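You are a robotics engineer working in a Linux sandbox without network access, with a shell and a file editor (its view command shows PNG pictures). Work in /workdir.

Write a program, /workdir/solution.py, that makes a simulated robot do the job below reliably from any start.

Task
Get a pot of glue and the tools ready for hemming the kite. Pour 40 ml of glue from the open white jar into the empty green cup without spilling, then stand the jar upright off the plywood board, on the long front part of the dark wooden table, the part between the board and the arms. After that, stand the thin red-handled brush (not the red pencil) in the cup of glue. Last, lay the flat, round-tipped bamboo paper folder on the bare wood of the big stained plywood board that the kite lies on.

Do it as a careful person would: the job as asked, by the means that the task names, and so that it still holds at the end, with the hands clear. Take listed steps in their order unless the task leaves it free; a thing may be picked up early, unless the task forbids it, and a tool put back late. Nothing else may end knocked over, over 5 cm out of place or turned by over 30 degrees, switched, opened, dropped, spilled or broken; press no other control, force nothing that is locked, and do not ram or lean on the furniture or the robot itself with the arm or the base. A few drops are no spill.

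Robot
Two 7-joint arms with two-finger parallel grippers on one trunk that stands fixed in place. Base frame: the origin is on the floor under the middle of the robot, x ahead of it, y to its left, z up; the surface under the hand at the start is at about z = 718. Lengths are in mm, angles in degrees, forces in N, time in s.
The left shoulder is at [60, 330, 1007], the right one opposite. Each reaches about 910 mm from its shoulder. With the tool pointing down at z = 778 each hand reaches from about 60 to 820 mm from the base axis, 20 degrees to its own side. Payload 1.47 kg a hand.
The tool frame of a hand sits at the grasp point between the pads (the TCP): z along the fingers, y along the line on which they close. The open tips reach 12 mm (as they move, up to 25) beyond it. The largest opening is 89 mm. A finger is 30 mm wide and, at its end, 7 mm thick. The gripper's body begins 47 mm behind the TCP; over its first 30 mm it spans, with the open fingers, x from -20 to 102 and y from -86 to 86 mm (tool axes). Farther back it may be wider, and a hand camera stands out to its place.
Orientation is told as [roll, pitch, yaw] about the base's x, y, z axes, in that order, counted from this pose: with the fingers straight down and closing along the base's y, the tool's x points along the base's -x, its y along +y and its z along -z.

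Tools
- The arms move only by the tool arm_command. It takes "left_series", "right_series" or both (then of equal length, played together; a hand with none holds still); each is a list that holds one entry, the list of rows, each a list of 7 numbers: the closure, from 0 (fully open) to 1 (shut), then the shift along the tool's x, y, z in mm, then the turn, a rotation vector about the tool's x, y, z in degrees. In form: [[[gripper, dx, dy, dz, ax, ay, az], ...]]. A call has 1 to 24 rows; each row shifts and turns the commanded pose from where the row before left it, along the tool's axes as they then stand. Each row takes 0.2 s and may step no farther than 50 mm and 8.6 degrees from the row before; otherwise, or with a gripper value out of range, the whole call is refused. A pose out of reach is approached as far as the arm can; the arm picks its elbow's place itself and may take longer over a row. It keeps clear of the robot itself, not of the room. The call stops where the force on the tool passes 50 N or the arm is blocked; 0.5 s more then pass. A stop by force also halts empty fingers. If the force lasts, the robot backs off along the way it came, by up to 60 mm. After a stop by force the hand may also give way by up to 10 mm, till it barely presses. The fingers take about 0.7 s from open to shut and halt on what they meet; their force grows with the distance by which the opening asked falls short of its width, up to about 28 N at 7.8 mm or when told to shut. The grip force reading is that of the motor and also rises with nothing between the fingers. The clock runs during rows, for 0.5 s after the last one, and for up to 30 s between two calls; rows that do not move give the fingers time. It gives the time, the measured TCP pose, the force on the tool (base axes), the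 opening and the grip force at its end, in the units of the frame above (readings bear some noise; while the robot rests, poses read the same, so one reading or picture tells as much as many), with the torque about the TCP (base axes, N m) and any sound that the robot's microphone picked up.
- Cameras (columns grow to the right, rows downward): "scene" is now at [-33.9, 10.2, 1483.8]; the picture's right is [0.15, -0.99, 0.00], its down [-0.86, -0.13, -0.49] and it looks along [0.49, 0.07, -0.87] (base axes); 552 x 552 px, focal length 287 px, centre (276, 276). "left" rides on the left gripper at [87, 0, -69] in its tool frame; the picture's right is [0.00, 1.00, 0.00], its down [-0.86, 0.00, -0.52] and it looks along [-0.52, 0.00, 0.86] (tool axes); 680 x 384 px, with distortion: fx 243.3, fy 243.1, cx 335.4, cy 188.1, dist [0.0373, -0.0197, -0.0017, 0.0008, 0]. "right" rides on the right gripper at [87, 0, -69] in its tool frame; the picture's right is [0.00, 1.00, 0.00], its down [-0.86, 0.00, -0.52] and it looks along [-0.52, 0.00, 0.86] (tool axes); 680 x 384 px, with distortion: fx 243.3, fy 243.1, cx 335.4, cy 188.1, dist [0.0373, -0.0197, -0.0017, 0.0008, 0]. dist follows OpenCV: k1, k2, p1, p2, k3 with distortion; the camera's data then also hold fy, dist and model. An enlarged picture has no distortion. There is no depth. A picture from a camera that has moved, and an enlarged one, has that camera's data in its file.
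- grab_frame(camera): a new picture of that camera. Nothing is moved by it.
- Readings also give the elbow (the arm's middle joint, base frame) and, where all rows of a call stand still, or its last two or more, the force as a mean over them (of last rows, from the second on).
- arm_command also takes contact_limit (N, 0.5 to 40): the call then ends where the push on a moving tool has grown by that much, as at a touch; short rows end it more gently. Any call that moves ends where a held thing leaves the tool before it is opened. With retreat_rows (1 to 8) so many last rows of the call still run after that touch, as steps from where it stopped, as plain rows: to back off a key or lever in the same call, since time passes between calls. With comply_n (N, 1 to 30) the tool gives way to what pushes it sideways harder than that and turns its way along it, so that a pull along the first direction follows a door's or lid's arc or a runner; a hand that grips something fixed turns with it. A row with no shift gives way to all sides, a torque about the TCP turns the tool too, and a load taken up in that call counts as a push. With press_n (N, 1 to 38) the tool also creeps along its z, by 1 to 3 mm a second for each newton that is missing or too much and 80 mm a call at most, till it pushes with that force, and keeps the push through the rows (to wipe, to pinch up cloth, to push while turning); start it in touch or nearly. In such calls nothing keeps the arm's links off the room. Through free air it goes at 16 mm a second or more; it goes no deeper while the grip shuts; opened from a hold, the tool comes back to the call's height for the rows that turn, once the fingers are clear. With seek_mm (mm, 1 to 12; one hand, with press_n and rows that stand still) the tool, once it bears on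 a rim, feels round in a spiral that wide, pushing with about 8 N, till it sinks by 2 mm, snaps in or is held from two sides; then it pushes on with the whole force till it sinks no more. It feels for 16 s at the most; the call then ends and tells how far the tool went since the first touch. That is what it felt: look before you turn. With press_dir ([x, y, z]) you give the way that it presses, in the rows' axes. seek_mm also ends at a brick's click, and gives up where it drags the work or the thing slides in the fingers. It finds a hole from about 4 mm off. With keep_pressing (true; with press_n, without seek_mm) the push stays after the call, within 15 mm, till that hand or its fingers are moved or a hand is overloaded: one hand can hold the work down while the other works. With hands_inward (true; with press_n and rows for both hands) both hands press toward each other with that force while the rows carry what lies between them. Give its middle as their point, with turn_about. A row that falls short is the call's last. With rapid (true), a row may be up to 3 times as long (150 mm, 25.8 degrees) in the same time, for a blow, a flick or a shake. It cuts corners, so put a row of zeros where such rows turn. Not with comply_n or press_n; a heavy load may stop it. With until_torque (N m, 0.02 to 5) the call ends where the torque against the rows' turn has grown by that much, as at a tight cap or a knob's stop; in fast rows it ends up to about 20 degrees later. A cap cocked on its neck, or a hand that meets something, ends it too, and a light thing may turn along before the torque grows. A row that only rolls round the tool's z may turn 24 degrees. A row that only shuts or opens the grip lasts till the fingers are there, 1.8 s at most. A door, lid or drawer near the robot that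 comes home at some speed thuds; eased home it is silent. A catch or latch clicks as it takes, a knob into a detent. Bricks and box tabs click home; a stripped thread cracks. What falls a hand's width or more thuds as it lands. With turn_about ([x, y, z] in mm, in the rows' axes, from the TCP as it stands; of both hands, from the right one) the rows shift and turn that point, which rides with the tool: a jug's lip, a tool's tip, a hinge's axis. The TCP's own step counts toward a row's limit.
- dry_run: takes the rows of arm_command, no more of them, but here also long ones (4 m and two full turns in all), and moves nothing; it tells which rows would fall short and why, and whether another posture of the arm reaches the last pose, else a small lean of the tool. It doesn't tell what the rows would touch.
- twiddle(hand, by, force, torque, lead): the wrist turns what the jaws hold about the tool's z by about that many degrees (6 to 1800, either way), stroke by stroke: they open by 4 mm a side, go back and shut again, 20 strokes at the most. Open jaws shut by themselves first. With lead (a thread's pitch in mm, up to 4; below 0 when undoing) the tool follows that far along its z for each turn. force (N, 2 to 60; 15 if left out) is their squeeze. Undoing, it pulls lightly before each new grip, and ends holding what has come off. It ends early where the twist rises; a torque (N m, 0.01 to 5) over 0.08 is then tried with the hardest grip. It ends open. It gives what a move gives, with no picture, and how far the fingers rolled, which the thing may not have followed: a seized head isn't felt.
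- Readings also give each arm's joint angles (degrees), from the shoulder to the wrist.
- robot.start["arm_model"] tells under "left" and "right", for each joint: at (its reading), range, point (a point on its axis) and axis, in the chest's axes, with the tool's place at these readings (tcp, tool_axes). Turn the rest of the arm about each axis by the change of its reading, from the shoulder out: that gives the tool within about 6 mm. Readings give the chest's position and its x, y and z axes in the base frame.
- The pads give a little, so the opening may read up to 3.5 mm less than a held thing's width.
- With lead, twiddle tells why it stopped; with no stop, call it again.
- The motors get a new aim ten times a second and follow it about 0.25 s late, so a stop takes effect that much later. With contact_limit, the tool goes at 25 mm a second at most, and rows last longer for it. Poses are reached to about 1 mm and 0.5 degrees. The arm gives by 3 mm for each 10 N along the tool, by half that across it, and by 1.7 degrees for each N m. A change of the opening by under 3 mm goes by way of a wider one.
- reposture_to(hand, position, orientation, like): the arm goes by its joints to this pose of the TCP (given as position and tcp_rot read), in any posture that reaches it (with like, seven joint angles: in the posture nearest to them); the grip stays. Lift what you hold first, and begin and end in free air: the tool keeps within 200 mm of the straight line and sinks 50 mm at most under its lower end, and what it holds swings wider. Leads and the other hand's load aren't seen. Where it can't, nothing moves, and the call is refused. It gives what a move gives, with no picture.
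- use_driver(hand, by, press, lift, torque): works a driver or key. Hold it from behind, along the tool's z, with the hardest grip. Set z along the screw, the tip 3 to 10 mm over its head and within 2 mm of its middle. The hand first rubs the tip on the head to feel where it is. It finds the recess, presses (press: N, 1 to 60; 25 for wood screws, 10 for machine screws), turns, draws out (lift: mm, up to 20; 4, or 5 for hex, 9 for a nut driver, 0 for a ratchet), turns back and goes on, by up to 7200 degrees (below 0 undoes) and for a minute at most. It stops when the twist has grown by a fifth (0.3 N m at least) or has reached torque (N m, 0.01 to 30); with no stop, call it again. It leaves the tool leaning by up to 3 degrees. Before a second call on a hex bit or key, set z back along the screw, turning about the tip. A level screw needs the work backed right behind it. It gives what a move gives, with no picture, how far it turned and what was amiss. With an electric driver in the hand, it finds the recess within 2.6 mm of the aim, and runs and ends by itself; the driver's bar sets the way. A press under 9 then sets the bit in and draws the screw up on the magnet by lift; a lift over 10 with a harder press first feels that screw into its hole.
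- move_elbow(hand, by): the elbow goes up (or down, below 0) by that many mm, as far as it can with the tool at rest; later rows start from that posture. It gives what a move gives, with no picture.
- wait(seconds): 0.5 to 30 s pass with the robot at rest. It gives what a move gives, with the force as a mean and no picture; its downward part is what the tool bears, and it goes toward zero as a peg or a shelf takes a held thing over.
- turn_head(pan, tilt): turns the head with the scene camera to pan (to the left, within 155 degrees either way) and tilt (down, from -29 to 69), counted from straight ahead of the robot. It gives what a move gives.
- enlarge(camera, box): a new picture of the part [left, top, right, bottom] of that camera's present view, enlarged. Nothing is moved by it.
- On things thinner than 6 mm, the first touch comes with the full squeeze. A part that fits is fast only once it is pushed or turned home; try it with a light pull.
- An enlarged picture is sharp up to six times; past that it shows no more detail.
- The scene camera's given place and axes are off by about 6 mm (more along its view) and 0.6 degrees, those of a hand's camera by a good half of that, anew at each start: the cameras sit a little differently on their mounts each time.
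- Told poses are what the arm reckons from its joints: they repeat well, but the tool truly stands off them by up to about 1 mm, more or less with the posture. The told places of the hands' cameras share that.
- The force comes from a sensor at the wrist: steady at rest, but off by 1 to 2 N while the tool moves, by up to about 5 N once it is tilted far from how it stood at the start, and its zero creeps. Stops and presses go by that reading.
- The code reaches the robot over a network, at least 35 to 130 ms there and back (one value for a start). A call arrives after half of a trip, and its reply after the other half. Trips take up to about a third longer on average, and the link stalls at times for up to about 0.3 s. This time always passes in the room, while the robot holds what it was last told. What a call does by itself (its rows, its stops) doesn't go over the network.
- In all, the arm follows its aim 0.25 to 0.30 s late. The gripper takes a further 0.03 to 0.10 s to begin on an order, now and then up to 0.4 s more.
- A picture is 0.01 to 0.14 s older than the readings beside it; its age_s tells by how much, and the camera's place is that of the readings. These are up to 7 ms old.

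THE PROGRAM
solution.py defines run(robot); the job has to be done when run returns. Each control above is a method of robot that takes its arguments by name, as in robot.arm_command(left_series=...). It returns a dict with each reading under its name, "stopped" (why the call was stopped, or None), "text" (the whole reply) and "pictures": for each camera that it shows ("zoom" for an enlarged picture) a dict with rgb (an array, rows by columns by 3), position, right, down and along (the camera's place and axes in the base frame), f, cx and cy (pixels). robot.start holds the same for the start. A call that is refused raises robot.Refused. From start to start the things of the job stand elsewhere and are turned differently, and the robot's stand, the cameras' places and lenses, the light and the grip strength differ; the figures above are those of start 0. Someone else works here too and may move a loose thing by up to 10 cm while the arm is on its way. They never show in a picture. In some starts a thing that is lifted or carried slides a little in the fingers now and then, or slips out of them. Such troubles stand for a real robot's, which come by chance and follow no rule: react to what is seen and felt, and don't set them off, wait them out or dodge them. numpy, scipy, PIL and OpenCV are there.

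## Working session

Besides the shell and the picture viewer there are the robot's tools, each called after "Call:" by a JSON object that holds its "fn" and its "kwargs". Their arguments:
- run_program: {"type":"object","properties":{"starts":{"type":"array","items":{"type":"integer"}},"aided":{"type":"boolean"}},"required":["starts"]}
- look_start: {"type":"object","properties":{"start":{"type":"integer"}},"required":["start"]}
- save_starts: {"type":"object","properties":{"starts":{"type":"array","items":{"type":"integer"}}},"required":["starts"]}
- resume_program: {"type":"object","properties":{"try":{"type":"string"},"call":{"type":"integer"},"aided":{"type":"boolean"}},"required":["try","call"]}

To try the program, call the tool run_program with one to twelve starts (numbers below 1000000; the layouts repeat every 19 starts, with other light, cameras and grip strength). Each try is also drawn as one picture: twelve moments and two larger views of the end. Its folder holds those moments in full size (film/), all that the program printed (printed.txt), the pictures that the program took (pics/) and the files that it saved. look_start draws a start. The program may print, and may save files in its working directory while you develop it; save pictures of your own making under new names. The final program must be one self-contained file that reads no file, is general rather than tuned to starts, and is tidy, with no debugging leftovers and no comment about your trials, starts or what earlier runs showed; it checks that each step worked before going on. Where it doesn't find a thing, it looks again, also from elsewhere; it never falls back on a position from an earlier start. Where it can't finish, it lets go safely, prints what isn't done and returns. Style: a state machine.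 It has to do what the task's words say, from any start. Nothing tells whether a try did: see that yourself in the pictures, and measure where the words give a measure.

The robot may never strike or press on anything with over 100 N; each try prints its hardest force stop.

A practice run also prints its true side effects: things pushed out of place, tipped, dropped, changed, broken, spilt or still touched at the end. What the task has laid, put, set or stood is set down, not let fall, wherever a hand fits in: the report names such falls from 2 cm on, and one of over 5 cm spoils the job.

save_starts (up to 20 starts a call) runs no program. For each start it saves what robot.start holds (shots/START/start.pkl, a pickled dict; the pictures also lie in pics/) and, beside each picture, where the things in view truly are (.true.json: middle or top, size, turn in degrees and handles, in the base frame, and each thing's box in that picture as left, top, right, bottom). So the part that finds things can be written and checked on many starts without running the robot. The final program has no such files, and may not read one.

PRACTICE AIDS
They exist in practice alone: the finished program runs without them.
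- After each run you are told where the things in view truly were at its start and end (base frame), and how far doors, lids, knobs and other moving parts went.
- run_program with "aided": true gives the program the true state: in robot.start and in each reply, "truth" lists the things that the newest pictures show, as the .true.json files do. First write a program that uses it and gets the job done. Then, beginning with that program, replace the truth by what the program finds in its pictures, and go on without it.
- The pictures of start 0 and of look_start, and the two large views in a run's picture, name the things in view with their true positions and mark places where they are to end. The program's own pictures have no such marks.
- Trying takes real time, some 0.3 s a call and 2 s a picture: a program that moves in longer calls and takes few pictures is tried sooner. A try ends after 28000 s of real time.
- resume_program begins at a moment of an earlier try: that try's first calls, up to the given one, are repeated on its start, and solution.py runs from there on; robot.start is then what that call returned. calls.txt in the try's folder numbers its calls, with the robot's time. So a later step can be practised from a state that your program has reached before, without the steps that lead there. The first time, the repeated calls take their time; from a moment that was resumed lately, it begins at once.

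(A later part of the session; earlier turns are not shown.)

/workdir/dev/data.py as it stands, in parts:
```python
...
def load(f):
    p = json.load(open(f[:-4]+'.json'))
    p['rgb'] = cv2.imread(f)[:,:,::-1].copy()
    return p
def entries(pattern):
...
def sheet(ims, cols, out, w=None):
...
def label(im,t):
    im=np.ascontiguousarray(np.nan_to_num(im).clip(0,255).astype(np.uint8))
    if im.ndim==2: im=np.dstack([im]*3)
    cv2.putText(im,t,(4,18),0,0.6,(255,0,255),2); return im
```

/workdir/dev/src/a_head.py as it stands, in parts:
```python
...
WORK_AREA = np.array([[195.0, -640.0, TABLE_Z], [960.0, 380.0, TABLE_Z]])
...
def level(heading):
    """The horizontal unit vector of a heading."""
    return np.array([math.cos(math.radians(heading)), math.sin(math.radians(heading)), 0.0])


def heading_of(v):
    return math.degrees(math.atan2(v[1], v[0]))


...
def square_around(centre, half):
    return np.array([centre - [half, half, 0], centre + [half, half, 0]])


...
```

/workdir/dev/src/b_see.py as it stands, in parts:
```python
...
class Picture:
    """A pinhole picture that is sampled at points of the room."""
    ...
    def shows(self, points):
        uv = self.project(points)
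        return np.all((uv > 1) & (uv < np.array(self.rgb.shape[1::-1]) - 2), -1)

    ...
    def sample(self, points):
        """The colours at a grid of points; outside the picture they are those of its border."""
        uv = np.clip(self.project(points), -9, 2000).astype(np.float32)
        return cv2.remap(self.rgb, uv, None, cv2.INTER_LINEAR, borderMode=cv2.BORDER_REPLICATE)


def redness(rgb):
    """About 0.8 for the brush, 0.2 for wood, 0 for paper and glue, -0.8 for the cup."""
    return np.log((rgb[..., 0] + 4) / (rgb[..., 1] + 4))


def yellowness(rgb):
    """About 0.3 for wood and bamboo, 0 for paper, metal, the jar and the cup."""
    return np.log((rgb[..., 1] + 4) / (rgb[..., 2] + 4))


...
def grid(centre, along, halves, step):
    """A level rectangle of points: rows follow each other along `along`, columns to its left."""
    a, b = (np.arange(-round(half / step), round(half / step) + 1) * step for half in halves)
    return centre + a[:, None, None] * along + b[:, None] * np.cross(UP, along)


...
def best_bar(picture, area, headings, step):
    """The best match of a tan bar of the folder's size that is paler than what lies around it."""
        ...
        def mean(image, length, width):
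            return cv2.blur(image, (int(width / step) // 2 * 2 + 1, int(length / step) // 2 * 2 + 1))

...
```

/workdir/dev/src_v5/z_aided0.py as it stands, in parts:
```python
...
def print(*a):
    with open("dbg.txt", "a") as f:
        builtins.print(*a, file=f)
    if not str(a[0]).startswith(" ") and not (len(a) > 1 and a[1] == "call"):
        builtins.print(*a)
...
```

```bash
cd /workdir; cat dev/data.py; cat dev/drips.py; cat dev/src/z_log.py; ls runs/028_start223 runs/028_start223/film; cat runs/028_start223/printed.txt; ls runs/028_start223/pics | tr '\n' ' '
```

```text
import json, glob, os, sys, numpy as np, cv2
def load(f):
    p = json.load(open(f[:-4]+'.json'))
    p['rgb'] = cv2.imread(f)[:,:,::-1].copy()
    return p
def entries(pattern):
    for d in sorted(glob.glob('/workdir/runs/'+pattern)):
        if not os.path.exists(d+'/log.json'): continue
        log = json.load(open(d+'/log.json'))
        files = sorted((f for f in glob.glob(d+'/pics/*.png') if not os.path.basename(f).startswith('000')), key=lambda f:int(os.path.basename(f).split('_')[0]))
        assert len(files)==len(log), (d,len(files),len(log))
        k=0; last=None
        for e,f in zip(log,files):
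            k = k+1 if e['state']==last else 0
            last=e['state']
            e['file']=f; e['k']=k; e['run']=os.path.basename(d)
            yield e
def sheet(ims, cols, out, w=None):
    H=max(i.shape[0] for i in ims); W=max(i.shape[1] for i in ims)
    rows=(len(ims)+cols-1)//cols
    S=np.zeros((rows*H,cols*W,3),np.uint8)
    for n,i in enumerate(ims):
        i=np.nan_to_num(i).clip(0,255).astype(np.uint8)
        if i.ndim==2: i=np.dstack([i]*3)
        S[n//cols*H:n//cols*H+i.shape[0], n%cols*W:n%cols*W+i.shape[1]]=i
    if w: S=cv2.resize(S,(w,int(S.shape[0]*w/S.shape[1])),interpolation=cv2.INTER_AREA)
    cv2.imwrite(out,S[:,:,::-1])
def label(im,t):
    im=np.ascontiguousarray(np.nan_to_num(im).clip(0,255).astype(np.uint8))
    if im.ndim==2: im=np.dstack([im]*3)
    cv2.putText(im,t,(4,18),0,0.6,(255,0,255),2); return im
import sys; sys.path.insert(0,'/workdir/dev')
from data import *
from kin import truth
exec(''.join(open(f'/workdir/dev/src/{n}.py').read()+'\n' for n in ('a_head','b_see')))
ims={}
for e in entries(sys.argv[1]):
    if e['camera']=='scene' and e['state']=='SURVEY' and e['done']==2 and e['k']==2 and e['run'] not in ims:
        p=Picture(load(e['file'])); im=cv2.resize(p.rgb,(300,int(300*p.rgb.shape[0]/p.rgb.shape[1])),interpolation=cv2.INTER_AREA)
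        ims[e['run']]=label(im[:270],e['run'][-3:])
sheet(list(ims.values()),6,'/tmp/map.png')
# ================= logging scaffolding (practice only)
import json, os, builtins, time as _time
def print(*a):
    with open("dbg.txt", "a") as f:
        builtins.print(*a, file=f)
    if not str(a[0]).startswith(" ") and not (len(a) > 1 and a[1] == "call"):
        builtins.print(*[str(x)[:90] for x in a])
NAMES = {"jar": "glue jar", "cup": "rinse cup", "brush": "glue brush", "folder": "bamboo paper folder"}
TRUTH = {}
LOG = []
CUR = {"n": 0}
_call = Link.call
def call(self, control, **arguments):
    CUR["n"] += 1
    reply = _call(self, control, **arguments)
    if reply.get("stopped"):
        print("   stop", CUR["n"], control, reply["stopped"][:75], reply[JOB.arm.name + "_position"], reply[JOB.arm.name + "_contact_force"])
    if control == "dry_run" and "every row" not in reply["text"]:
        print("   dry", CUR["n"], reply["text"][:250])
    for line in reply["text"].split("\n"):
        if "sound" in line or "heard" in line:
            print("   ", CUR["n"], line)
    if reply.get("pictures"):
        seen = {t["name"]: t for t in reply.get("truth", [])}
        for k, n in NAMES.items():
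            if n in seen:
                old = TRUTH.get(n)
                if old and JOB.held != k and np.linalg.norm(np.array(old["centre"]) - seen[n]["centre"]) > 2:
                    print("   moved", CUR["n"], JOB.state.name, k, old["centre"], old["yaw"], "->", seen[n]["centre"], seen[n]["yaw"], seen[n]["tilt"])
        TRUTH.update(seen)
        LOG.append(dict(n=CUR["n"], state=JOB.state.name, held=JOB.held, arm=JOB.arm.name, camera=arguments.get("camera"), done=int(sum(JOB.done.values())),
                        p=JOB.arm.pose.p.tolist(), R=JOB.arm.pose.R.tolist(), opening=JOB.arm.opening, time=self.readings["time"],
                        truth={k: seen.get(n) for k, n in {**NAMES, "board": "plywood work board"}.items()}))
        json.dump(LOG, open("log.json", "w"))
    return reply
Link.call = call
def spy(name, after):
    f = getattr(Job, name)
    def wrapped(self, *a, **k):
        r = f(self, *a, **k)
        after(self, r, *a)
        return r
    setattr(Job, name, wrapped)
def err(name, thing):
    t = TRUTH.get(NAMES[name])
    return (thing.at[:2] - (t["centre"][:2] if t else 0)).round(1) if thing else None
for _n, _f in list(FINDERS.items()):
    def _w(picture, area, f=_f, n=_n):
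        r = f(picture, area)
        LOG[-1].setdefault("finds", []).append([n, area.tolist(), None if r is None else r.at.tolist()])
        json.dump(LOG, open("log.json", "w"))
        return r
    FINDERS[_n] = _w
spy("confirm", lambda self, r, name, *a: print("   confirm", CUR["n"], name, err(name, r)))
spy("glimpse", lambda self, r, name, *a: print("   glimpse", CUR["n"], name, err(name, r)))
spy("align_head", lambda self, r, *a: print("   head", self.head.correction.round(1)))
def after_level(self, r):
    LOG[-1]["tag"] = f"{self.state.name[:4]} {self.jar_tilt():.1f} {self.glue:.1f}"
    print("   level", CUR["n"], self.state.name, f"tilt {self.jar_tilt():.1f} true", TRUTH.get("glue jar", {}).get("tilt"), f"ml {self.glue:.1f}", r, "hold", self.hold.point.round(1), round(self.hold.dip, 1))
spy("read_level", after_level)
spy("watch_brush", lambda self, r: print("   brush", CUR["n"], self.hold.point.round(1), round(self.hold.dip, 1)))
spy("take_jar", lambda self, r: print("   lens error", self.lens_error.round(1), round(self.arm.lens_aside, 1)))
def after_jar(self, r):
    t = TRUTH.get("glue jar")
    print("   jar", CUR["n"], r and (r.point.round(1).tolist(), round(float(r.dip))), t and (in_tool(self.arm.pose, t["centre"]).round().tolist(), round(dip_of(self.arm.pose) - t["tilt"])))
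spy("see_jar", after_jar)
for state in State:
    if state is not State.DONE:
        def wrapped(self, f=getattr(Job, state.name.lower()), state=state):
            print(state.name, "call", CUR["n"], "t", self.link.readings["time"], "cpu", round(_time.process_time()), self.arm.name, np.round(self.arm.reading("joint angles")).astype(int).tolist(), "w", self.arm.opening)
            return f(self)
        setattr(Job, state.name.lower(), wrapped)
def run(robot):
    global JOB
    JOB = Job(robot)
    JOB.run()
    print("END t", JOB.link.readings["time"])
runs/028_start223:
calls.txt
dbg.txt
film
film.png
log.json
pics
printed.txt
solution.py

runs/028_start223/film:
00_0s.png
01_19s.png
02_37s.png
03_60s.png
04_81s.png
05_100s.png
06_127s.png
07_147s.png
08_180s.png
09_214s.png
10_251s.png
11_285s.png
TAKE_FOLDER: the folder has moved
All done; the level of the glue in the cup reads 44 ml.
END t 282.4
000_left.json 000_left.png 000_right.json 000_right.png 000_scene.json 000_scene.png 005_scene.json 005_scene.png 006_zoom.json 006_zoom.png 007_zoom.json 007_zoom.png 008_zoom.json 008_zoom.png 009_zoom.json 009_zoom.png 013_zoom.json 013_zoom.png 017_zoom.json 017_zoom.png 020_zoom.json 020_zoom.png 023_zoom.json 023_zoom.png 027_zoom.json 027_zoom.png 031_zoom.json 031_zoom.png 032_zoom.json 032_zoom.png 034_zoom.json 034_zoom.png 036_zoom.json 036_zoom.png 037_zoom.json 037_zoom.png 038_zoom.json 038_zoom.png 042_zoom.json 042_zoom.png 043_zoom.json 043_zoom.png 045_zoom.json 045_zoom.png 046_zoom.json 046_zoom.png 048_zoom.json 048_zoom.png 049_zoom.json 049_zoom.png 052_zoom.json 052_zoom.png 053_zoom.json 053_zoom.png 055_zoom.json 055_zoom.png 056_zoom.json 056_zoom.png 058_zoom.json 058_zoom.png 059_zoom.json 059_zoom.png 061_zoom.json 061_zoom.png 062_zoom.json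 062_zoom.png 065_zoom.json 065_zoom.png 066_zoom.json 066_zoom.png 068_zoom.json 068_zoom.png 069_zoom.json 069_zoom.png 071_zoom.json 071_zoom.png 072_zoom.json 072_zoom.png 074_zoom.json 074_zoom.png 075_zoom.json 075_zoom.png 077_zoom.json 077_zoom.png 078_zoom.json 078_zoom.png 081_zoom.json 081_zoom.png 082_zoom.json 082_zoom.png 085_zoom.json 085_zoom.png 089_zoom.json 089_zoom.png 093_zoom.json 093_zoom.png 103_scene.json 103_scene.png 104_zoom.json 104_zoom.png 105_zoom.json 105_zoom.png 106_zoom.json 106_zoom.png 107_zoom.json 107_zoom.png 108_zoom.json 108_zoom.png 109_zoom.json 109_zoom.png 113_zoom.json 113_zoom.png 118_zoom.json 118_zoom.png 126_zoom.json 126_zoom.png 131_zoom.json 131_zoom.png 132_zoom.json 132_zoom.png 133_zoom.json 133_zoom.png 136_zoom.json 136_zoom.png 145_scene.json 145_scene.png 146_zoom.json 146_zoom.png 147_zoom.json 147_zoom.png 148_zoom.json 148_zoom.png 149_zoom.json 149_zoom.png 150_zoom.json 150_zoom.png 154_zoom.json 154_zoom.png 159_zoom.json 159_zoom.png 179_scene.json 179_scene.png 180_zoom.json 180_zoom.png 181_zoom.json 181_zoom.png 182_zoom.json 182_zoom.png 183_zoom.json 183_zoom.png 184_zoom.json 184_zoom.png 185_zoom.json 185_zoom.png 186_zoom.json 186_zoom.png 187_zoom.json 187_zoom.png 189_zoom.json 189_zoom.png 194_zoom.json 194_zoom.png 198_scene.json 198_scene.png 199_zoom.json 199_zoom.png 200_zoom.json 200_zoom.png 201_zoom.json 201_zoom.png 202_zoom.json 202_zoom.png 203_zoom.json 203_zoom.png 204_zoom.json 204_zoom.png 205_zoom.json 205_zoom.png 206_zoom.json 206_zoom.png 208_zoom.json 208_zoom.png 212_zoom.json 212_zoom.png 216_zoom.json 216_zoom.png 219_zoom.json 219_zoom.png 223_zoom.json 223_zoom.png 226_zoom.json 226_zoom.png 231_zoom.json 231_zoom.png 235_zoom.json 235_zoom.png 253_scene.json 253_scene.png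 254_zoom.json 254_zoom.png 255_zoom.json 255_zoom.png 256_zoom.json 256_zoom.png 257_zoom.json 257_zoom.png 258_zoom.json 258_zoom.png 259_zoom.json 259_zoom.png 260_zoom.json 260_zoom.png 
```

```bash
cd /workdir; cat > dev/c10.py <<'E'
import sys; sys.path.insert(0,'/workdir/dev')
from data import *
exec(''.join(open(f'/workdir/dev/src/{n}.py').read()+'\n' for n in ('a_head','b_see')))
cup=np.array([float(v) for v in sys.argv[2].split(',')]+[718.])
ims=[]
for e in entries(sys.argv[1]):
    if e['n']<int(sys.argv[3]): continue
    if not e['file'].endswith('zoom.png'): continue
    p=Picture(load(e['file']))
    pts=grid(cup,level(0),(150,150),1)
    if p.shows(pts).mean()<0.4: continue
    im=(p.sample(pts)*p.shows(pts)[...,None])[::-1,::-1]
    ims.append(label(im,f"{e['n']} {e['state'][:8]} {e['camera']}"))
print(len(ims))
sheet(ims[:20],5,'/tmp/map.png')
E
grep -n "confirm\|glimpse\|call" runs/028_start223/dbg.txt | head -70 | cut -c1-110
```

```text
1:SURVEY call 0 t 0.0 cpu 0 right [76, -40, -41, 118, -25, 94, -139] w 88.8
2:   glimpse 6 cup [307.   -4.9]
3:   glimpse 7 jar [729.8 -30.7]
4:   glimpse 8 folder [ 209.8 -265.7]
5:TAKE_JAR call 8 t 7.2 cpu 3 right [-37, 0, -8, 98, 0, 82, -45] w 88.8
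6:   confirm 11 jar [753.5 -32.1]
7:   confirm 15 jar [752.3 -32.5]
8:   confirm 17 jar [751.7 -33.5]
11:BRING_JAR call 22 t 25.6 cpu 3 right [9, 54, 8, 83, 106, 39, -138] w 66.9
14:   confirm 27 cup [326.3 -12.9]
15:   confirm 29 cup [324.4  -8.2]
17:   confirm 32 cup [324.   -8.2]
19:POUR call 33 t 34.6 cpu 4 right [26, -1, 14, 140, 10, 41, -95] w 66.9
22:POUR call 37 t 37.7 cpu 4 right [30, 0, 18, 138, -15, 45, -69] w 66.9
25:POUR call 40 t 39.1 cpu 4 right [30, 1, 19, 137, -18, 46, -65] w 66.9
28:POUR call 43 t 40.5 cpu 5 right [31, 1, 20, 136, -21, 48, -62] w 66.9
31:POUR call 46 t 41.9 cpu 5 right [32, 2, 20, 135, -24, 50, -59] w 66.9
34:POUR call 49 t 43.3 cpu 5 right [33, 3, 21, 134, -27, 52, -56] w 66.9
37:POUR call 52 t 44.8 cpu 5 right [34, 3, 21, 134, -30, 54, -53] w 66.9
40:POUR call 55 t 46.1 cpu 5 right [35, 5, 22, 132, -32, 57, -50] w 66.9
43:POUR call 58 t 47.2 cpu 5 right [35, 5, 22, 132, -31, 57, -50] w 66.9
46:POUR call 61 t 48.2 cpu 6 right [35, 4, 22, 132, -32, 57, -51] w 66.9
49:POUR call 64 t 49.2 cpu 6 right [34, 4, 22, 132, -31, 56, -50] w 66.9
52:POUR call 67 t 50.2 cpu 6 right [35, 4, 22, 132, -32, 57, -51] w 66.9
55:POUR call 70 t 51.3 cpu 6 right [35, 4, 22, 132, -31, 57, -50] w 66.9
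58:CHECK_LEVEL call 73 t 52.3 cpu 6 right [34, 4, 22, 132, -32, 56, -51] w 66.9
60:SET_JAR_DOWN call 76 t 57.0 cpu 6 right [26, -1, 14, 140, 10, 41, -95] w 66.9
64:SURVEY call 87 t 76.9 cpu 7 right [33, 44, 15, 76, 53, 89, -120] w 88.8
65:   glimpse 92 cup [307.   -4.9]
66:   glimpse 93 jar [241.1 257.2]
67:   glimpse 95 brush [ 604.8 -156.9]
68:   glimpse 96 folder [ 209.8 -265.7]
69:TAKE_BRUSH call 96 t 81.1 cpu 9 right [-42, 0, -3, 98, 0, 81, -45] w 88.8
70:   confirm 99 brush [ 626.2 -160.8]
71:   confirm 103 brush [ 626.8 -156.3]
73:BRING_BRUSH call 109 t 102.0 cpu 10 right [13, 32, 0, 103, 0, 44, 111] w 6.7
75:   confirm 114 cup [325.4  -8.9]
77:STAND_BRUSH call 115 t 111.5 cpu 10 right [-42, 5, 52, 134, 40, 65, -134] w 6.7
80:SURVEY call 122 t 123.3 cpu 10 right [-40, 4, 52, 134, 61, 84, -138] w 38.1
81:   glimpse 127 cup [325.2  -8.6]
82:   glimpse 128 jar [259.5 253.3]
83:   glimpse 130 folder [ 227.3 -269.2]
84:TAKE_FOLDER call 130 t 127.1 cpu 13 right [-59, 0, 14, 98, 0, 82, -45] w 38.1
85:   confirm 133 folder [ 228.7 -262.8]
86:   confirm 137 folder [ 230.  -265.1]
88:LAY_FOLDER call 143 t 156.3 cpu 20 left [73, 41, 2, 89, -1, 50, 153] w 22.1
90:SURVEY call 151 t 176.0 cpu 23 left [13, 37, 23, 68, -14, 77, -25] w 49.9
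91:   glimpse 156 cup [325.2  -8.6]
92:   glimpse 157 jar [259.6 253.2]
93:   glimpse 158 folder None
94:TAKE_FOLDER call 165 t 191.2 cpu 30 left [-37, 1, -8, 98, 0, 82, -45] w 49.9
96:RECOVER call 168 t 198.2 cpu 32 right [63, -30, 1, 146, 1, 64, -22] w 49.9
97:SURVEY call 168 t 198.2 cpu 32 right [63, -30, 1, 146, 1, 64, -22] w 49.9
98:   glimpse 173 cup [325.2  -8.6]
99:   glimpse 174 jar [259.5 253.3]
100:   glimpse 175 folder None
101:TAKE_FOLDER call 197 t 246.4 cpu 43 right [-40, 0, -5, 98, 0, 82, -45] w 49.9
102:   confirm 200 folder [693.7  -2.2]
103:   confirm 204 folder [694.1  -2.9]
105:LAY_FOLDER call 210 t 265.5 cpu 44 right [26, 66, 2, 43, -2, 71, -92] w 22.1
107:SURVEY call 217 t 278.6 cpu 44 right [11, 30, -4, 77, 2, 72, -83] w 49.9
108:   glimpse 222 cup [325.2  -8.6]
109:   glimpse 223 jar [259.6 253.2]
110:   glimpse 224 folder None
```

```bash
cd /workdir; python3 dev/c10.py 028_start223 325,-9 60
```

```text
43
```

View /tmp/map.png

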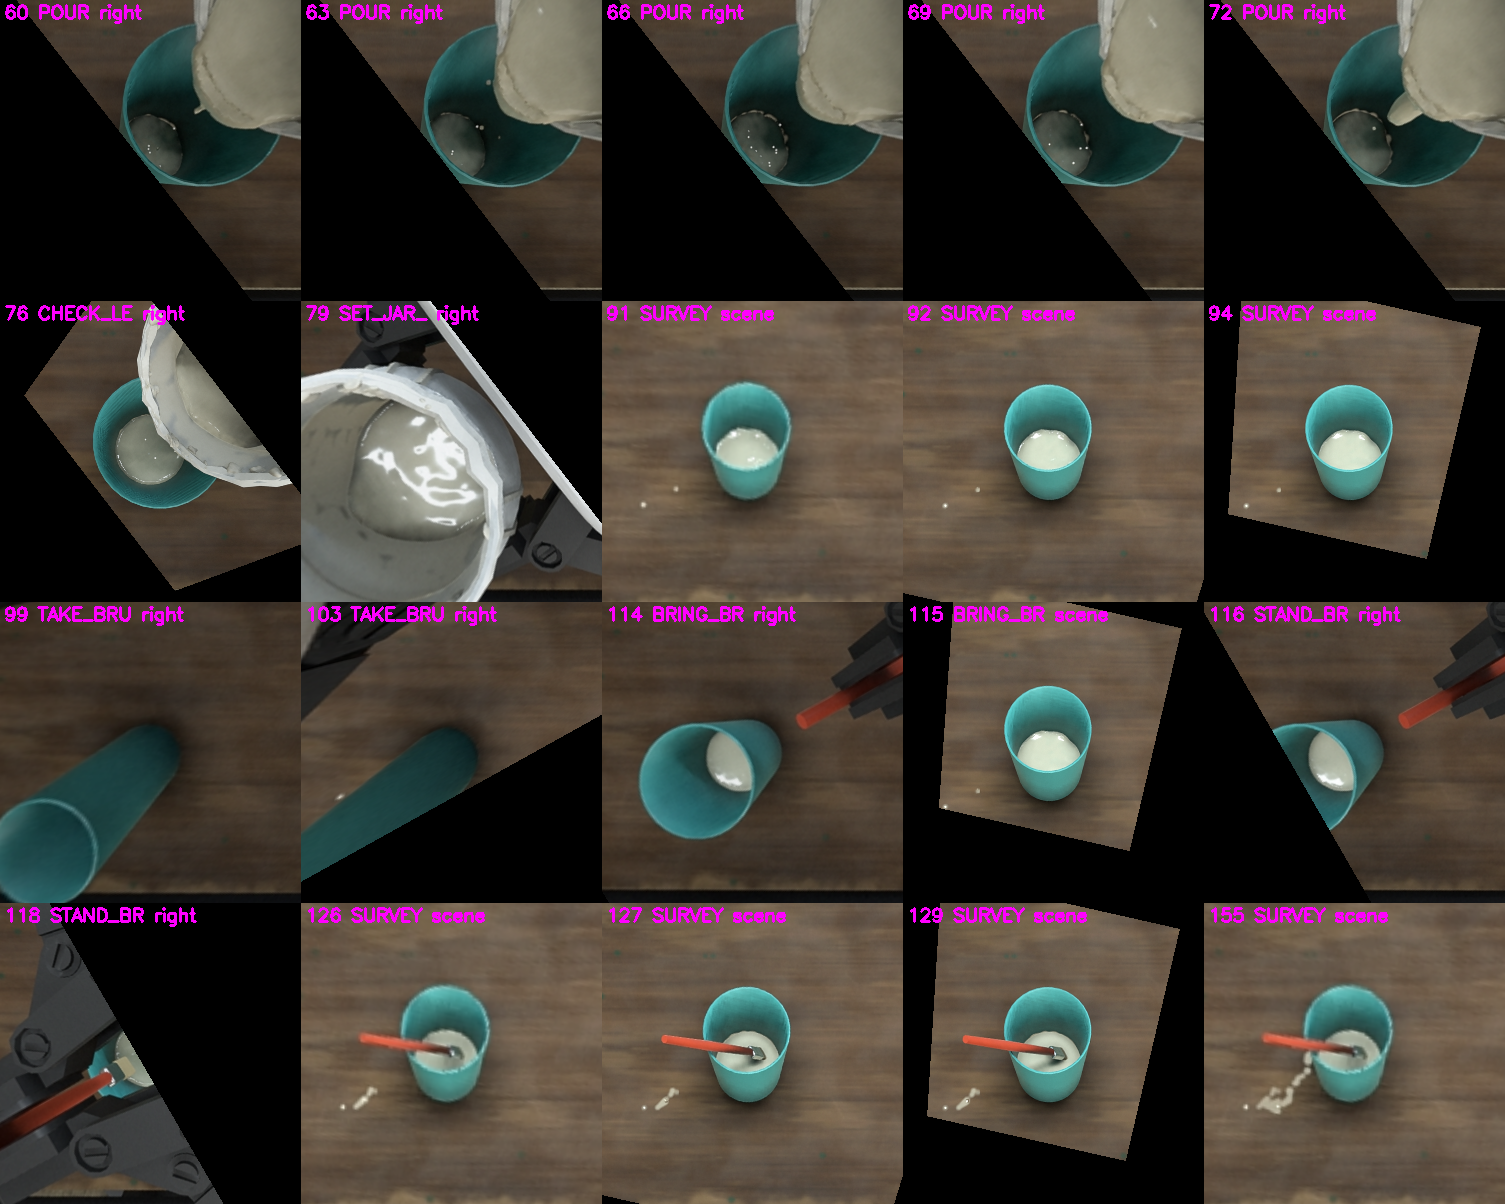

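```bash
cd /workdir; python3 - <<'E'
import sys; sys.path.insert(0,'dev')
from data import *
ims=[]
for e in entries('028_start223'):
    if e['n'] in (155,158,159,160,161,162,163,164,165,221,224,225):
        print(e['n'],e['file'],e.get('finds'))
        if e['n'] in (155,158,161,224):
            im=load(e['file'])['rgb']; ims.append(label(im,str(e['n'])))
sheet(ims,2,'/tmp/map.png',1400)
E
cat dev/ev3.py | head -60; cat dev/c7.py
```

```text
155 /workdir/runs/028_start223/pics/180_zoom.png [['cup', [[195.0, -640.0, 718.0], [960.0, 380.0, 718.0]], [325.2624537378528, -8.097619191996724, 718.0]]]
158 /workdir/runs/028_start223/pics/183_zoom.png [['folder', [[195.0, -640.0, 718.0], [960.0, 380.0, 718.0]], None]]
159 /workdir/runs/028_start223/pics/184_zoom.png [['folder', [[195.0, -640.0, 718.0], [654.0, -28.0, 718.0]], None]]
160 /workdir/runs/028_start223/pics/185_zoom.png [['folder', [[195.0, -232.0, 718.0], [654.0, 380.0, 718.0]], None]]
161 /workdir/runs/028_start223/pics/186_zoom.png [['folder', [[501.0, -640.0, 718.0], [960.0, -28.0, 718.0]], None]]
162 /workdir/runs/028_start223/pics/187_zoom.png [['folder', [[501.0, -232.0, 718.0], [960.0, 380.0, 718.0]], None]]
164 /workdir/runs/028_start223/pics/189_zoom.png [['folder', [[195.0, -640.0, 718.0], [654.0, -28.0, 718.0]], [198.36372042535424, -18.63816382180469, 725.0]]]
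221 /workdir/runs/028_start223/pics/254_zoom.png [['cup', [[195.0, -640.0, 718.0], [960.0, 380.0, 718.0]], [325.3209134417569, -8.056225274949496, 718.0]]]
224 /workdir/runs/028_start223/pics/257_zoom.png [['folder', [[195.0, -640.0, 718.0], [960.0, 380.0, 718.0]], None]]
225 /workdir/runs/028_start223/pics/258_zoom.png [['folder', [[195.0, -640.0, 718.0], [654.0, -28.0, 718.0]], None]]
import sys; sys.path.insert(0,'/workdir/dev')
from ev import *
import ev
S=[]
f0=ev.ferrule_likeness
def fl(p,e,o):
    v=f0(p,e,o); S.append((v,e,o)); return v
ev.ferrule_likeness=fl
R={}
for e,kind,area,t in cases('brush'):
    S.clear(); p=Picture(load(e['file'])); r=ev.find_brush(p,area)
    c=np.array(t['centre']); a=level(t['yaw'])
    right=[v for v,end,o in S if apart(end,c+50*a)<35 and o@a>0.9]; wrong=[v for v,end,o in S if not(apart(end,c+50*a)<35 and o@a>0.9)]
    R.setdefault(kind,[]).append((max(right,default=np.nan),max(wrong,default=np.nan)))
for k,v in R.items():
    v=np.array(v); print(k,len(v),'right',np.sort(v[:,0])[:12].round(2),np.nanmedian(v[:,0]).round(2),'wrong',np.sort(-v[:,1])[:8].round(2)*-1)
# pencil
n=0
for i in range(19):
    for cam in ('scene','left'):
        f=f'/workdir/shots/{i}/pics/000_{cam}.png'
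        if not os.path.exists(f): continue
        p=Picture(load(f)); S.clear(); r=ev.find_brush(p,np.array([[400,380,718],[900,800,718.]]))
        if r is not None: print('pencil',i,cam,r.at.round(),[round(v,2) for v,_,_ in S])
import sys; sys.path.insert(0,'/workdir/dev')
from data import *
exec(''.join(open(f'/workdir/dev/src/{n}.py').read()+'\n' for n in ('a_head','b_see')))
D={}
for e in entries(sys.argv[1]):
    for n,area,r in e.get('finds',[]):
        if n in sys.argv[2:]:
            picture=Picture(load(e['file'])); area=np.array(area)
            t=FINDERS[n](picture,area)
            if (t is None)!=(r is None) or (t is not None and apart(t.at,r)>12): print(e['run'],e['n'],e['state'],n,e['camera'],r and np.round(r),t and t.at.round())
            elif t is not None: D.setdefault((n,e['state'],e['camera']=='scene'),[]).append(apart(t.at,r))
for k,v in D.items(): print(k,len(v),np.quantile(v,[.5,.9,1]).round(1))
```

View /tmp/map.png

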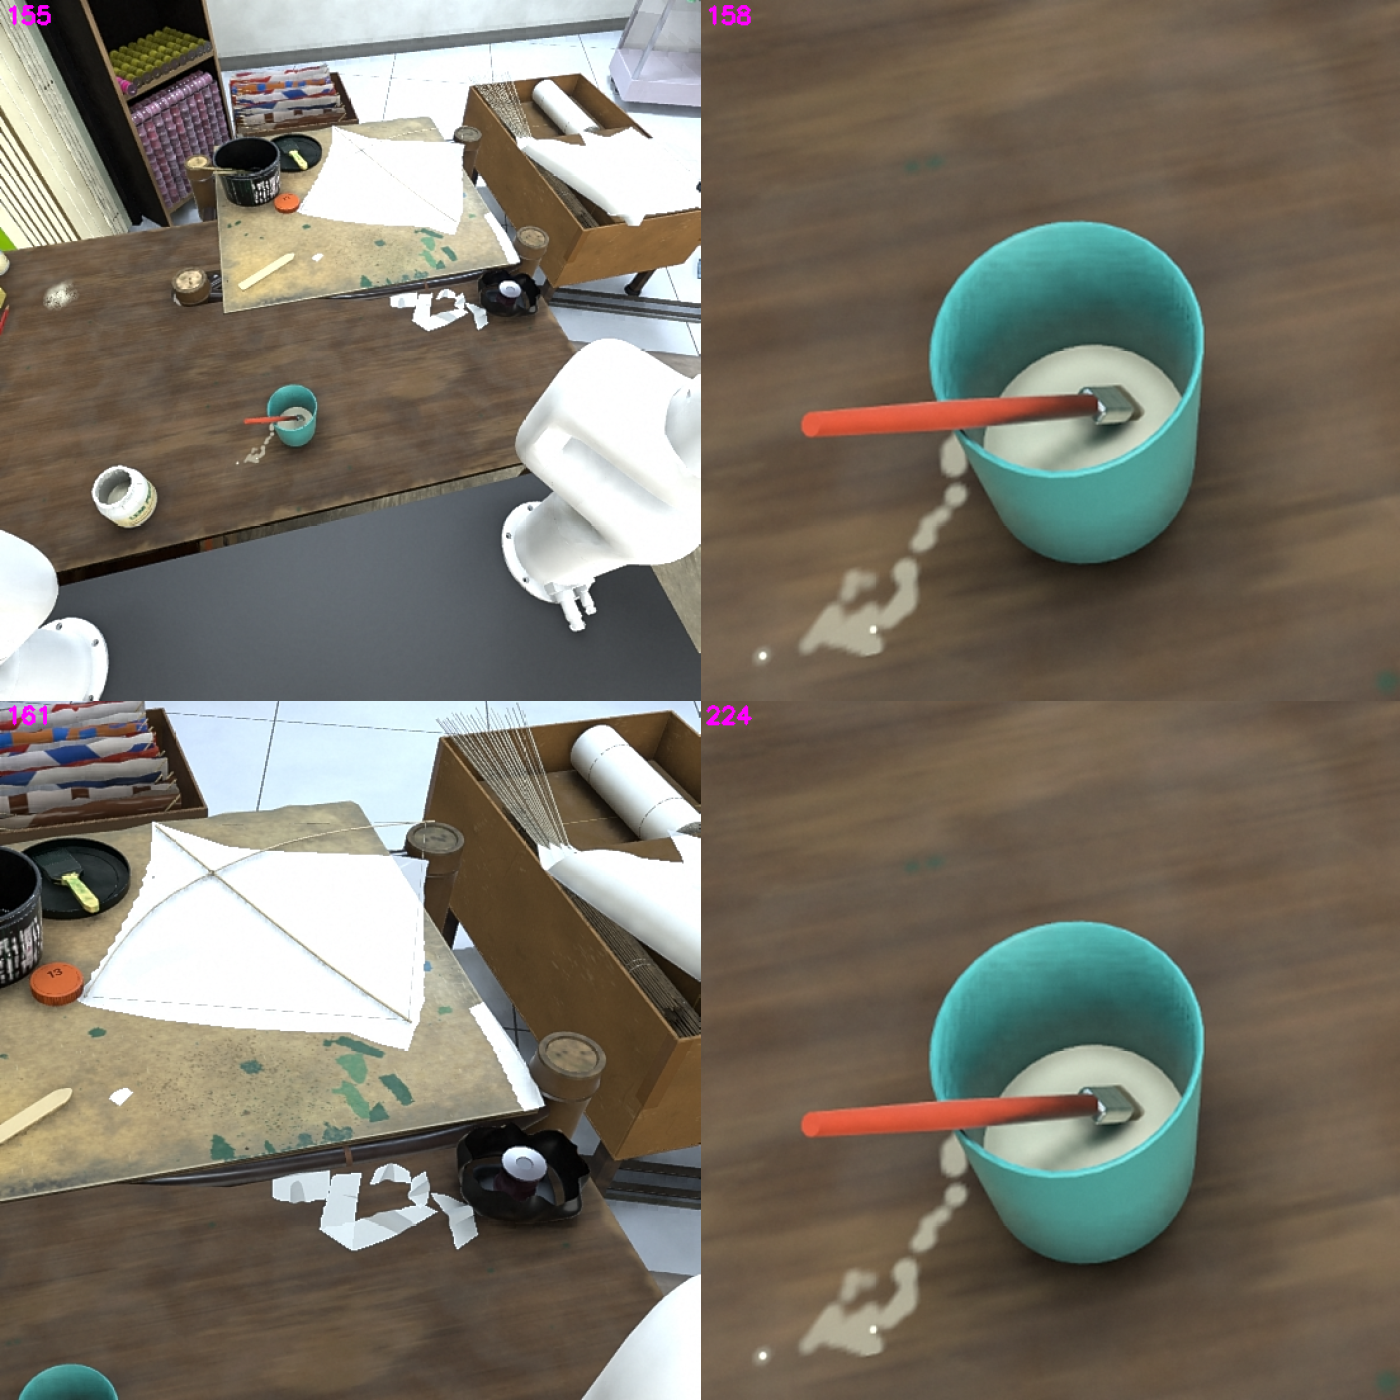

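```bash
cd /workdir; cat > dev/f1.py <<'E'
import sys, pickle; sys.path.insert(0,'/workdir/dev')
from data import *
exec(''.join(open(f'/workdir/dev/src/{n}.py').read()+'\n' for n in ('a_head','b_see')))
from multiprocessing import Pool
def cases():
    runs={}
    for e in entries('02[4678]_*'): runs.setdefault(e['run'],[]).append(e)
    for r,es in runs.items():
        last=[i for i,e in enumerate(es) if e['state']=='SURVEY' and e['k']==1 and e['done']==4]
        if not last: continue
        i=last[-1]
        f=[(e,x) for e in es[i:] for x in e.get('finds',[]) if x[0]=='folder' and x[2]]
        if not f: print('none',r); continue
        yield r, es[i]['file'], f[-1][0]['file'], np.array(f[-1][1][2])
def one(c):
    r,ov,zoom,at=c
    out=[r,at.round()[:2]]
    for f in (ov,zoom):
        p=Picture(load(f))
        _,bar=best_bar(p,square_around(at,40),range(0,180,6),2.8)
        s,bar=best_bar(p,square_around(bar.at,10),heading_of(bar.along)+np.arange(-4.5,5,1.5),1)
        col=p.sample(grid(bar.at,bar.along,(55,5),1)).mean((0,1)); side=np.median(p.sample(grid(bar.at,bar.along,(55,20),1))[:,[0,1,-2,-1]],(0,1))
        out+=[round(float(s),2),col.round(),side.round(),round(float(yellowness(col)),2),round(float(redness(col)),2)]
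    return out
if __name__=='__main__':
    with Pool(2) as P:
        for o in P.imap(one,list(cases())): print(*o)
E
time python3 dev/f1.py
```

```text
024_start100 [ 695. -175.] 0.58 [228. 205. 154.] [152. 130.  91.] 0.28 0.11 0.54 [229. 206. 154.] [152. 129.  91.] 0.28 0.11
024_start101 [ 667. -287.] 0.55 [205. 191. 150.] [131. 119.  87.] 0.23 0.07 0.61 [170. 158. 123.] [103.  93.  69.] 0.24 0.07
024_start102 [ 672. -252.] 0.54 [215. 203. 169.] [138. 128. 101.] 0.18 0.06 0.59 [218. 206. 172.] [136. 126. 100.] 0.18 0.05
024_start103 [699. -21.] 0.52 [218. 196. 153.] [161. 135.  93.] 0.24 0.11 0.55 [220. 197. 154.] [158. 132.  91.] 0.24 0.11
024_start104 [ 676. -243.] 0.61 [211. 190. 149.] [136. 118.  87.] 0.24 0.1 0.6 [211. 191. 149.] [133. 117.  86.] 0.24 0.1
024_start105 [ 676. -184.] 0.55 [247. 227. 183.] [159. 141. 107.] 0.21 0.08 0.58 [198. 182. 144.] [122. 108.  83.] 0.23 0.09
024_start106 [ 672. -248.] 0.57 [177. 149. 110.] [110.  90.  62.] 0.3 0.17 0.61 [178. 150. 111.] [109.  88.  62.] 0.3 0.17
024_start109 [676. -21.] 0.52 [218. 201. 152.] [156. 136.  91.] 0.27 0.08 0.56 [217. 200. 152.] [154. 133.  89.] 0.27 0.08
026_start110 [ 671. -202.] 0.57 [232. 206. 161.] [151. 129.  95.] 0.24 0.12 0.58 [181. 158. 121.] [113.  95.  70.] 0.26 0.13
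026_start111 [ 653. -151.] 0.58 [219. 197. 150.] [147. 124.  89.] 0.26 0.1 0.61 [214. 192. 147.] [141. 119.  85.] 0.27 0.11
026_start112 [ 670. -244.] 0.51 [219. 195. 149.] [140. 121.  85.] 0.26 0.11 0.58 [218. 195. 148.] [136. 117.  84.] 0.26 0.11
026_start113 [ 674. -177.] 0.56 [225. 198. 154.] [141. 121.  88.] 0.25 0.12 0.58 [194. 171. 130.] [118. 101.  73.] 0.27 0.12
026_start114 [ 676. -209.] 0.51 [204. 187. 158.] [126. 113.  89.] 0.17 0.08 0.57 [204. 187. 157.] [123. 110.  88.] 0.17 0.08
026_start115 [ 679. -288.] 0.54 [238. 211. 160.] [150. 129.  92.] 0.27 0.12 0.59 [184. 162. 120.] [109.  92.  65.] 0.29 0.13
026_start116 [ 674. -280.] 0.51 [217. 208. 168.] [141. 132.  99.] 0.21 0.04 0.57 [167. 159. 126.] [101.  94.  72.] 0.23 0.05
026_start117 [ 695. -207.] 0.59 [246. 211. 154.] [158. 131.  89.] 0.31 0.15 0.56 [193. 163. 115.] [113.  93.  62.] 0.34 0.17
026_start118 [692. -20.] 0.51 [235. 211. 162.] [171. 144.  99.] 0.26 0.11 0.54 [255. 233. 179.] [188. 159. 108.] 0.26 0.09
026_start126 [ 678. -245.] 0.55 [213. 191. 145.] [135. 117.  83.] 0.27 0.11 0.62 [184. 164. 123.] [112.  98.  69.] 0.29 0.11
026_start128 [697. -20.] 0.49 [228. 205. 159.] [167. 142.  98.] 0.25 0.1 0.52 [230. 208. 161.] [167. 141.  95.] 0.25 0.1
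027_start200 [ 689. -204.] 0.5 [235. 205. 159.] [148. 124.  90.] 0.25 0.13 0.58 [196. 169. 129.] [115.  96.  69.] 0.26 0.15
027_start201 [ 673. -246.] 0.52 [187. 168. 135.] [117. 101.  76.] 0.22 0.1 0.6 [188. 169. 135.] [116. 101.  76.] 0.22 0.1
027_start202 [ 674. -253.] 0.58 [193. 183. 151.] [122. 112.  87.] 0.19 0.05 0.58 [194. 184. 151.] [117. 109.  85.] 0.19 0.05
027_start203 [ 694. -239.] 0.59 [215. 191. 154.] [139. 121.  93.] 0.21 0.11 0.56 [195. 172. 138.] [117. 101.  76.] 0.22 0.12
027_start204 [691. -31.] 0.47 [220. 204. 158.] [164. 142.  97.] 0.25 0.08 0.52 [221. 205. 158.] [161. 139.  95.] 0.26 0.08
027_start205 [ 666. -232.] 0.62 [193. 175. 132.] [122. 107.  76.] 0.28 0.09 0.6 [194. 177. 133.] [122. 108.  77.] 0.28 0.09
027_start206 [693. -55.] 0.47 [228. 196. 151.] [165. 133.  91.] 0.25 0.15 0.54 [227. 195. 150.] [163. 131.  89.] 0.26 0.15
027_start207 [ 670. -243.] 0.56 [209. 194. 153.] [134. 121.  90.] 0.23 0.08 0.59 [210. 194. 154.] [130. 118.  88.] 0.23 0.08
027_start208 [ 669. -206.] 0.55 [242. 212. 157.] [158. 131.  91.] 0.29 0.13 0.58 [242. 211. 156.] [156. 131.  90.] 0.3 0.13
027_start209 [ 674. -184.] 0.57 [229. 209. 159.] [148. 130.  93.] 0.27 0.09 0.57 [230. 209. 159.] [150. 130.  93.] 0.27 0.09
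027_start210 [ 686. -303.] 0.54 [204. 183. 141.] [133. 115.  83.] 0.26 0.1 0.53 [159. 140. 105.] [91. 77. 54.] 0.28 0.13
027_start211 [ 674. -321.] 0.59 [233. 210. 162.] [148. 131.  95.] 0.26 0.1 0.6 [234. 212. 162.] [144. 128.  92.] 0.26 0.1
028_start212 [ 679. -191.] 0.54 [202. 171. 123.] [128. 103.  69.] 0.32 0.16 0.59 [205. 173. 124.] [123.  99.  68.] 0.32 0.17
028_start213 [655. -12.] 0.51 [212. 191. 152.] [150. 128.  89.] 0.23 0.1 0.56 [212. 192. 152.] [150. 127.  88.] 0.23 0.1
028_start214 [ 691. -244.] 0.5 [242. 222. 177.] [156. 138. 103.] 0.22 0.08 0.57 [208. 188. 148.] [122. 106.  78.] 0.24 0.1
028_start215 [ 698. -292.] 0.5 [184. 167. 133.] [111.  98.  72.] 0.22 0.1 0.55 [184. 167. 132.] [106.  92.  69.] 0.23 0.1
028_start216 [691. -20.] 0.52 [212. 183. 140.] [154. 126.  85.] 0.26 0.15 0.53 [223. 194. 148.] [162. 132.  88.] 0.26 0.14
028_start217 [699. -24.] 0.53 [218. 203. 160.] [158. 139.  97.] 0.23 0.07 0.55 [221. 207. 163.] [156. 137.  95.] 0.23 0.07
028_start218 [692. -21.] 0.53 [227. 195. 140.] [170. 137.  87.] 0.32 0.15 0.54 [229. 198. 142.] [168. 135.  84.] 0.33 0.15
028_start219 [692.  21.] 0.49 [222. 201. 155.] [163. 139.  92.] 0.26 0.1 0.53 [225. 204. 156.] [163. 139.  92.] 0.26 0.09
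028_start220 [ 699. -243.] 0.59 [226. 205. 158.] [134. 118.  85.] 0.25 0.1 0.6 [226. 204. 157.] [131. 116.  84.] 0.26 0.1
028_start221 [ 674. -249.] 0.54 [220. 204. 166.] [140. 126.  97.] 0.2 0.07 0.59 [220. 205. 166.] [136. 122.  94.] 0.21 0.07
028_start222 [ 693. -241.] 0.51 [198. 183. 149.] [124. 111.  85.] 0.2 0.08 0.56 [198. 183. 149.] [115. 102.  77.] 0.2 0.08
028_start223 [ 671. -241.] 0.11 [210. 198. 160.] [207. 194. 154.] 0.21 0.06 0.56 [242. 232. 192.] [146. 137. 110.] 0.18 0.04
real	0m5.237s
user	0m9.684s
sys	0m0.213s
```

```bash
cd /workdir; cat > dev/f2.py <<'E'
import sys; sys.path.insert(0,'/workdir/dev')
from data import *
exec(''.join(open(f'/workdir/dev/src/{n}.py').read()+'\n' for n in ('a_head','b_see')))
for e in entries('028_start223'):
    if e['n'] in (155,159,160,161,162,164,172,176,177,178,179,221,225,226,227):
        p=Picture(load(e['file'])); at=np.array([694,-3,725.]) if e['n']<200 else np.array([671,-241,725.])
        area=WORK_AREA if e['n'] in (155,172,221) else np.array(e['finds'][0][1])
        s0,b0=best_bar(p,area,range(0,180,6),2.8)
        s1,b1=best_bar(p,square_around(b0.at,10),heading_of(b0.along)+np.arange(-4.5,5,1.5),1)
        out=[e['n'],e['done'],e['k'],'best',round(float(s0),2),round(float(s1),2),b0.at.round()]
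        s2,bar=best_bar(p,square_around(at,40),range(0,180,6),2.8)
        if bar:
            s,bar=best_bar(p,square_around(bar.at,10),heading_of(bar.along)+np.arange(-4.5,5,1.5),1)
            col=p.sample(grid(bar.at,bar.along,(55,5),1)).mean((0,1)); side=np.median(p.sample(grid(bar.at,bar.along,(55,20),1))[:,[0,1,-2,-1]],(0,1))
            out+=['true',round(float(s2),2),round(float(s),2),col.round(),side.round(),round(float(yellowness(col)),2),round(float(redness(col)),2)]
        print(*out)
E
python3 dev/f2.py
```

```text
155 4 1 best 0.28 0.28 [958.  88. 725.] true 0.22 0.12 [223. 203. 150.] [220. 201. 147.] 0.3 0.09
159 4 5 best 0.24 0.25 [ 537. -576.  725.] true 0.16 0.18 [207. 194. 155.] [160. 145. 111.] 0.22 0.06
160 4 6 best 0.22 0.22 [ 638. -148.  725.] true 0.23 0.23 [241. 238. 200.] [210. 189. 134.] 0.17 0.01
161 4 7 best 0.31 0.33 [691. -30. 725.] true 0.32 0.34 [226. 214. 173.] [165. 149. 114.] 0.21 0.05
162 4 8 best 0.26 0.3 [957.  88. 725.] true 0.24 0.24 [255. 255. 220.] [205. 185. 134.] 0.14 0.0
164 4 9 best 0.3 0.43 [198. -29. 725.]
172 3 1 best 0.27 0.27 [958.  88. 725.] true 0.25 0.25 [255. 255. 216.] [210. 190. 136.] 0.16 0.0
176 3 5 best 0.23 0.24 [ 638. -151.  725.] true 0.17 0.18 [204. 191. 152.] [157. 143. 110.] 0.22 0.06
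177 3 6 best 0.22 0.24 [654.  35. 725.] true 0.24 0.23 [255. 255. 219.] [206. 187. 132.] 0.15 0.0
178 3 7 best 0.31 0.33 [691. -30. 725.] true 0.32 0.35 [226. 214. 172.] [163. 148. 113.] 0.21 0.05
179 3 8 best 0.26 0.3 [957.  88. 725.] true 0.25 0.25 [255. 255. 219.] [205. 185. 134.] 0.15 0.0
221 4 1 best 0.28 0.28 [958.  88. 725.] true 0.21 0.11 [210. 198. 160.] [207. 193. 154.] 0.21 0.06
225 4 5 best 0.5 0.57 [ 651. -233.  725.] true 0.55 0.57 [237. 228. 189.] [142. 134. 107.] 0.18 0.04
226 4 6 best 0.23 0.23 [ 638. -148.  725.] true 0.21 0.11 [212. 200. 162.] [209. 195. 156.] 0.21 0.06
227 4 7 best 0.57 0.56 [ 652. -239.  725.] true 0.55 0.56 [242. 232. 192.] [145. 137. 109.] 0.18 0.04
```

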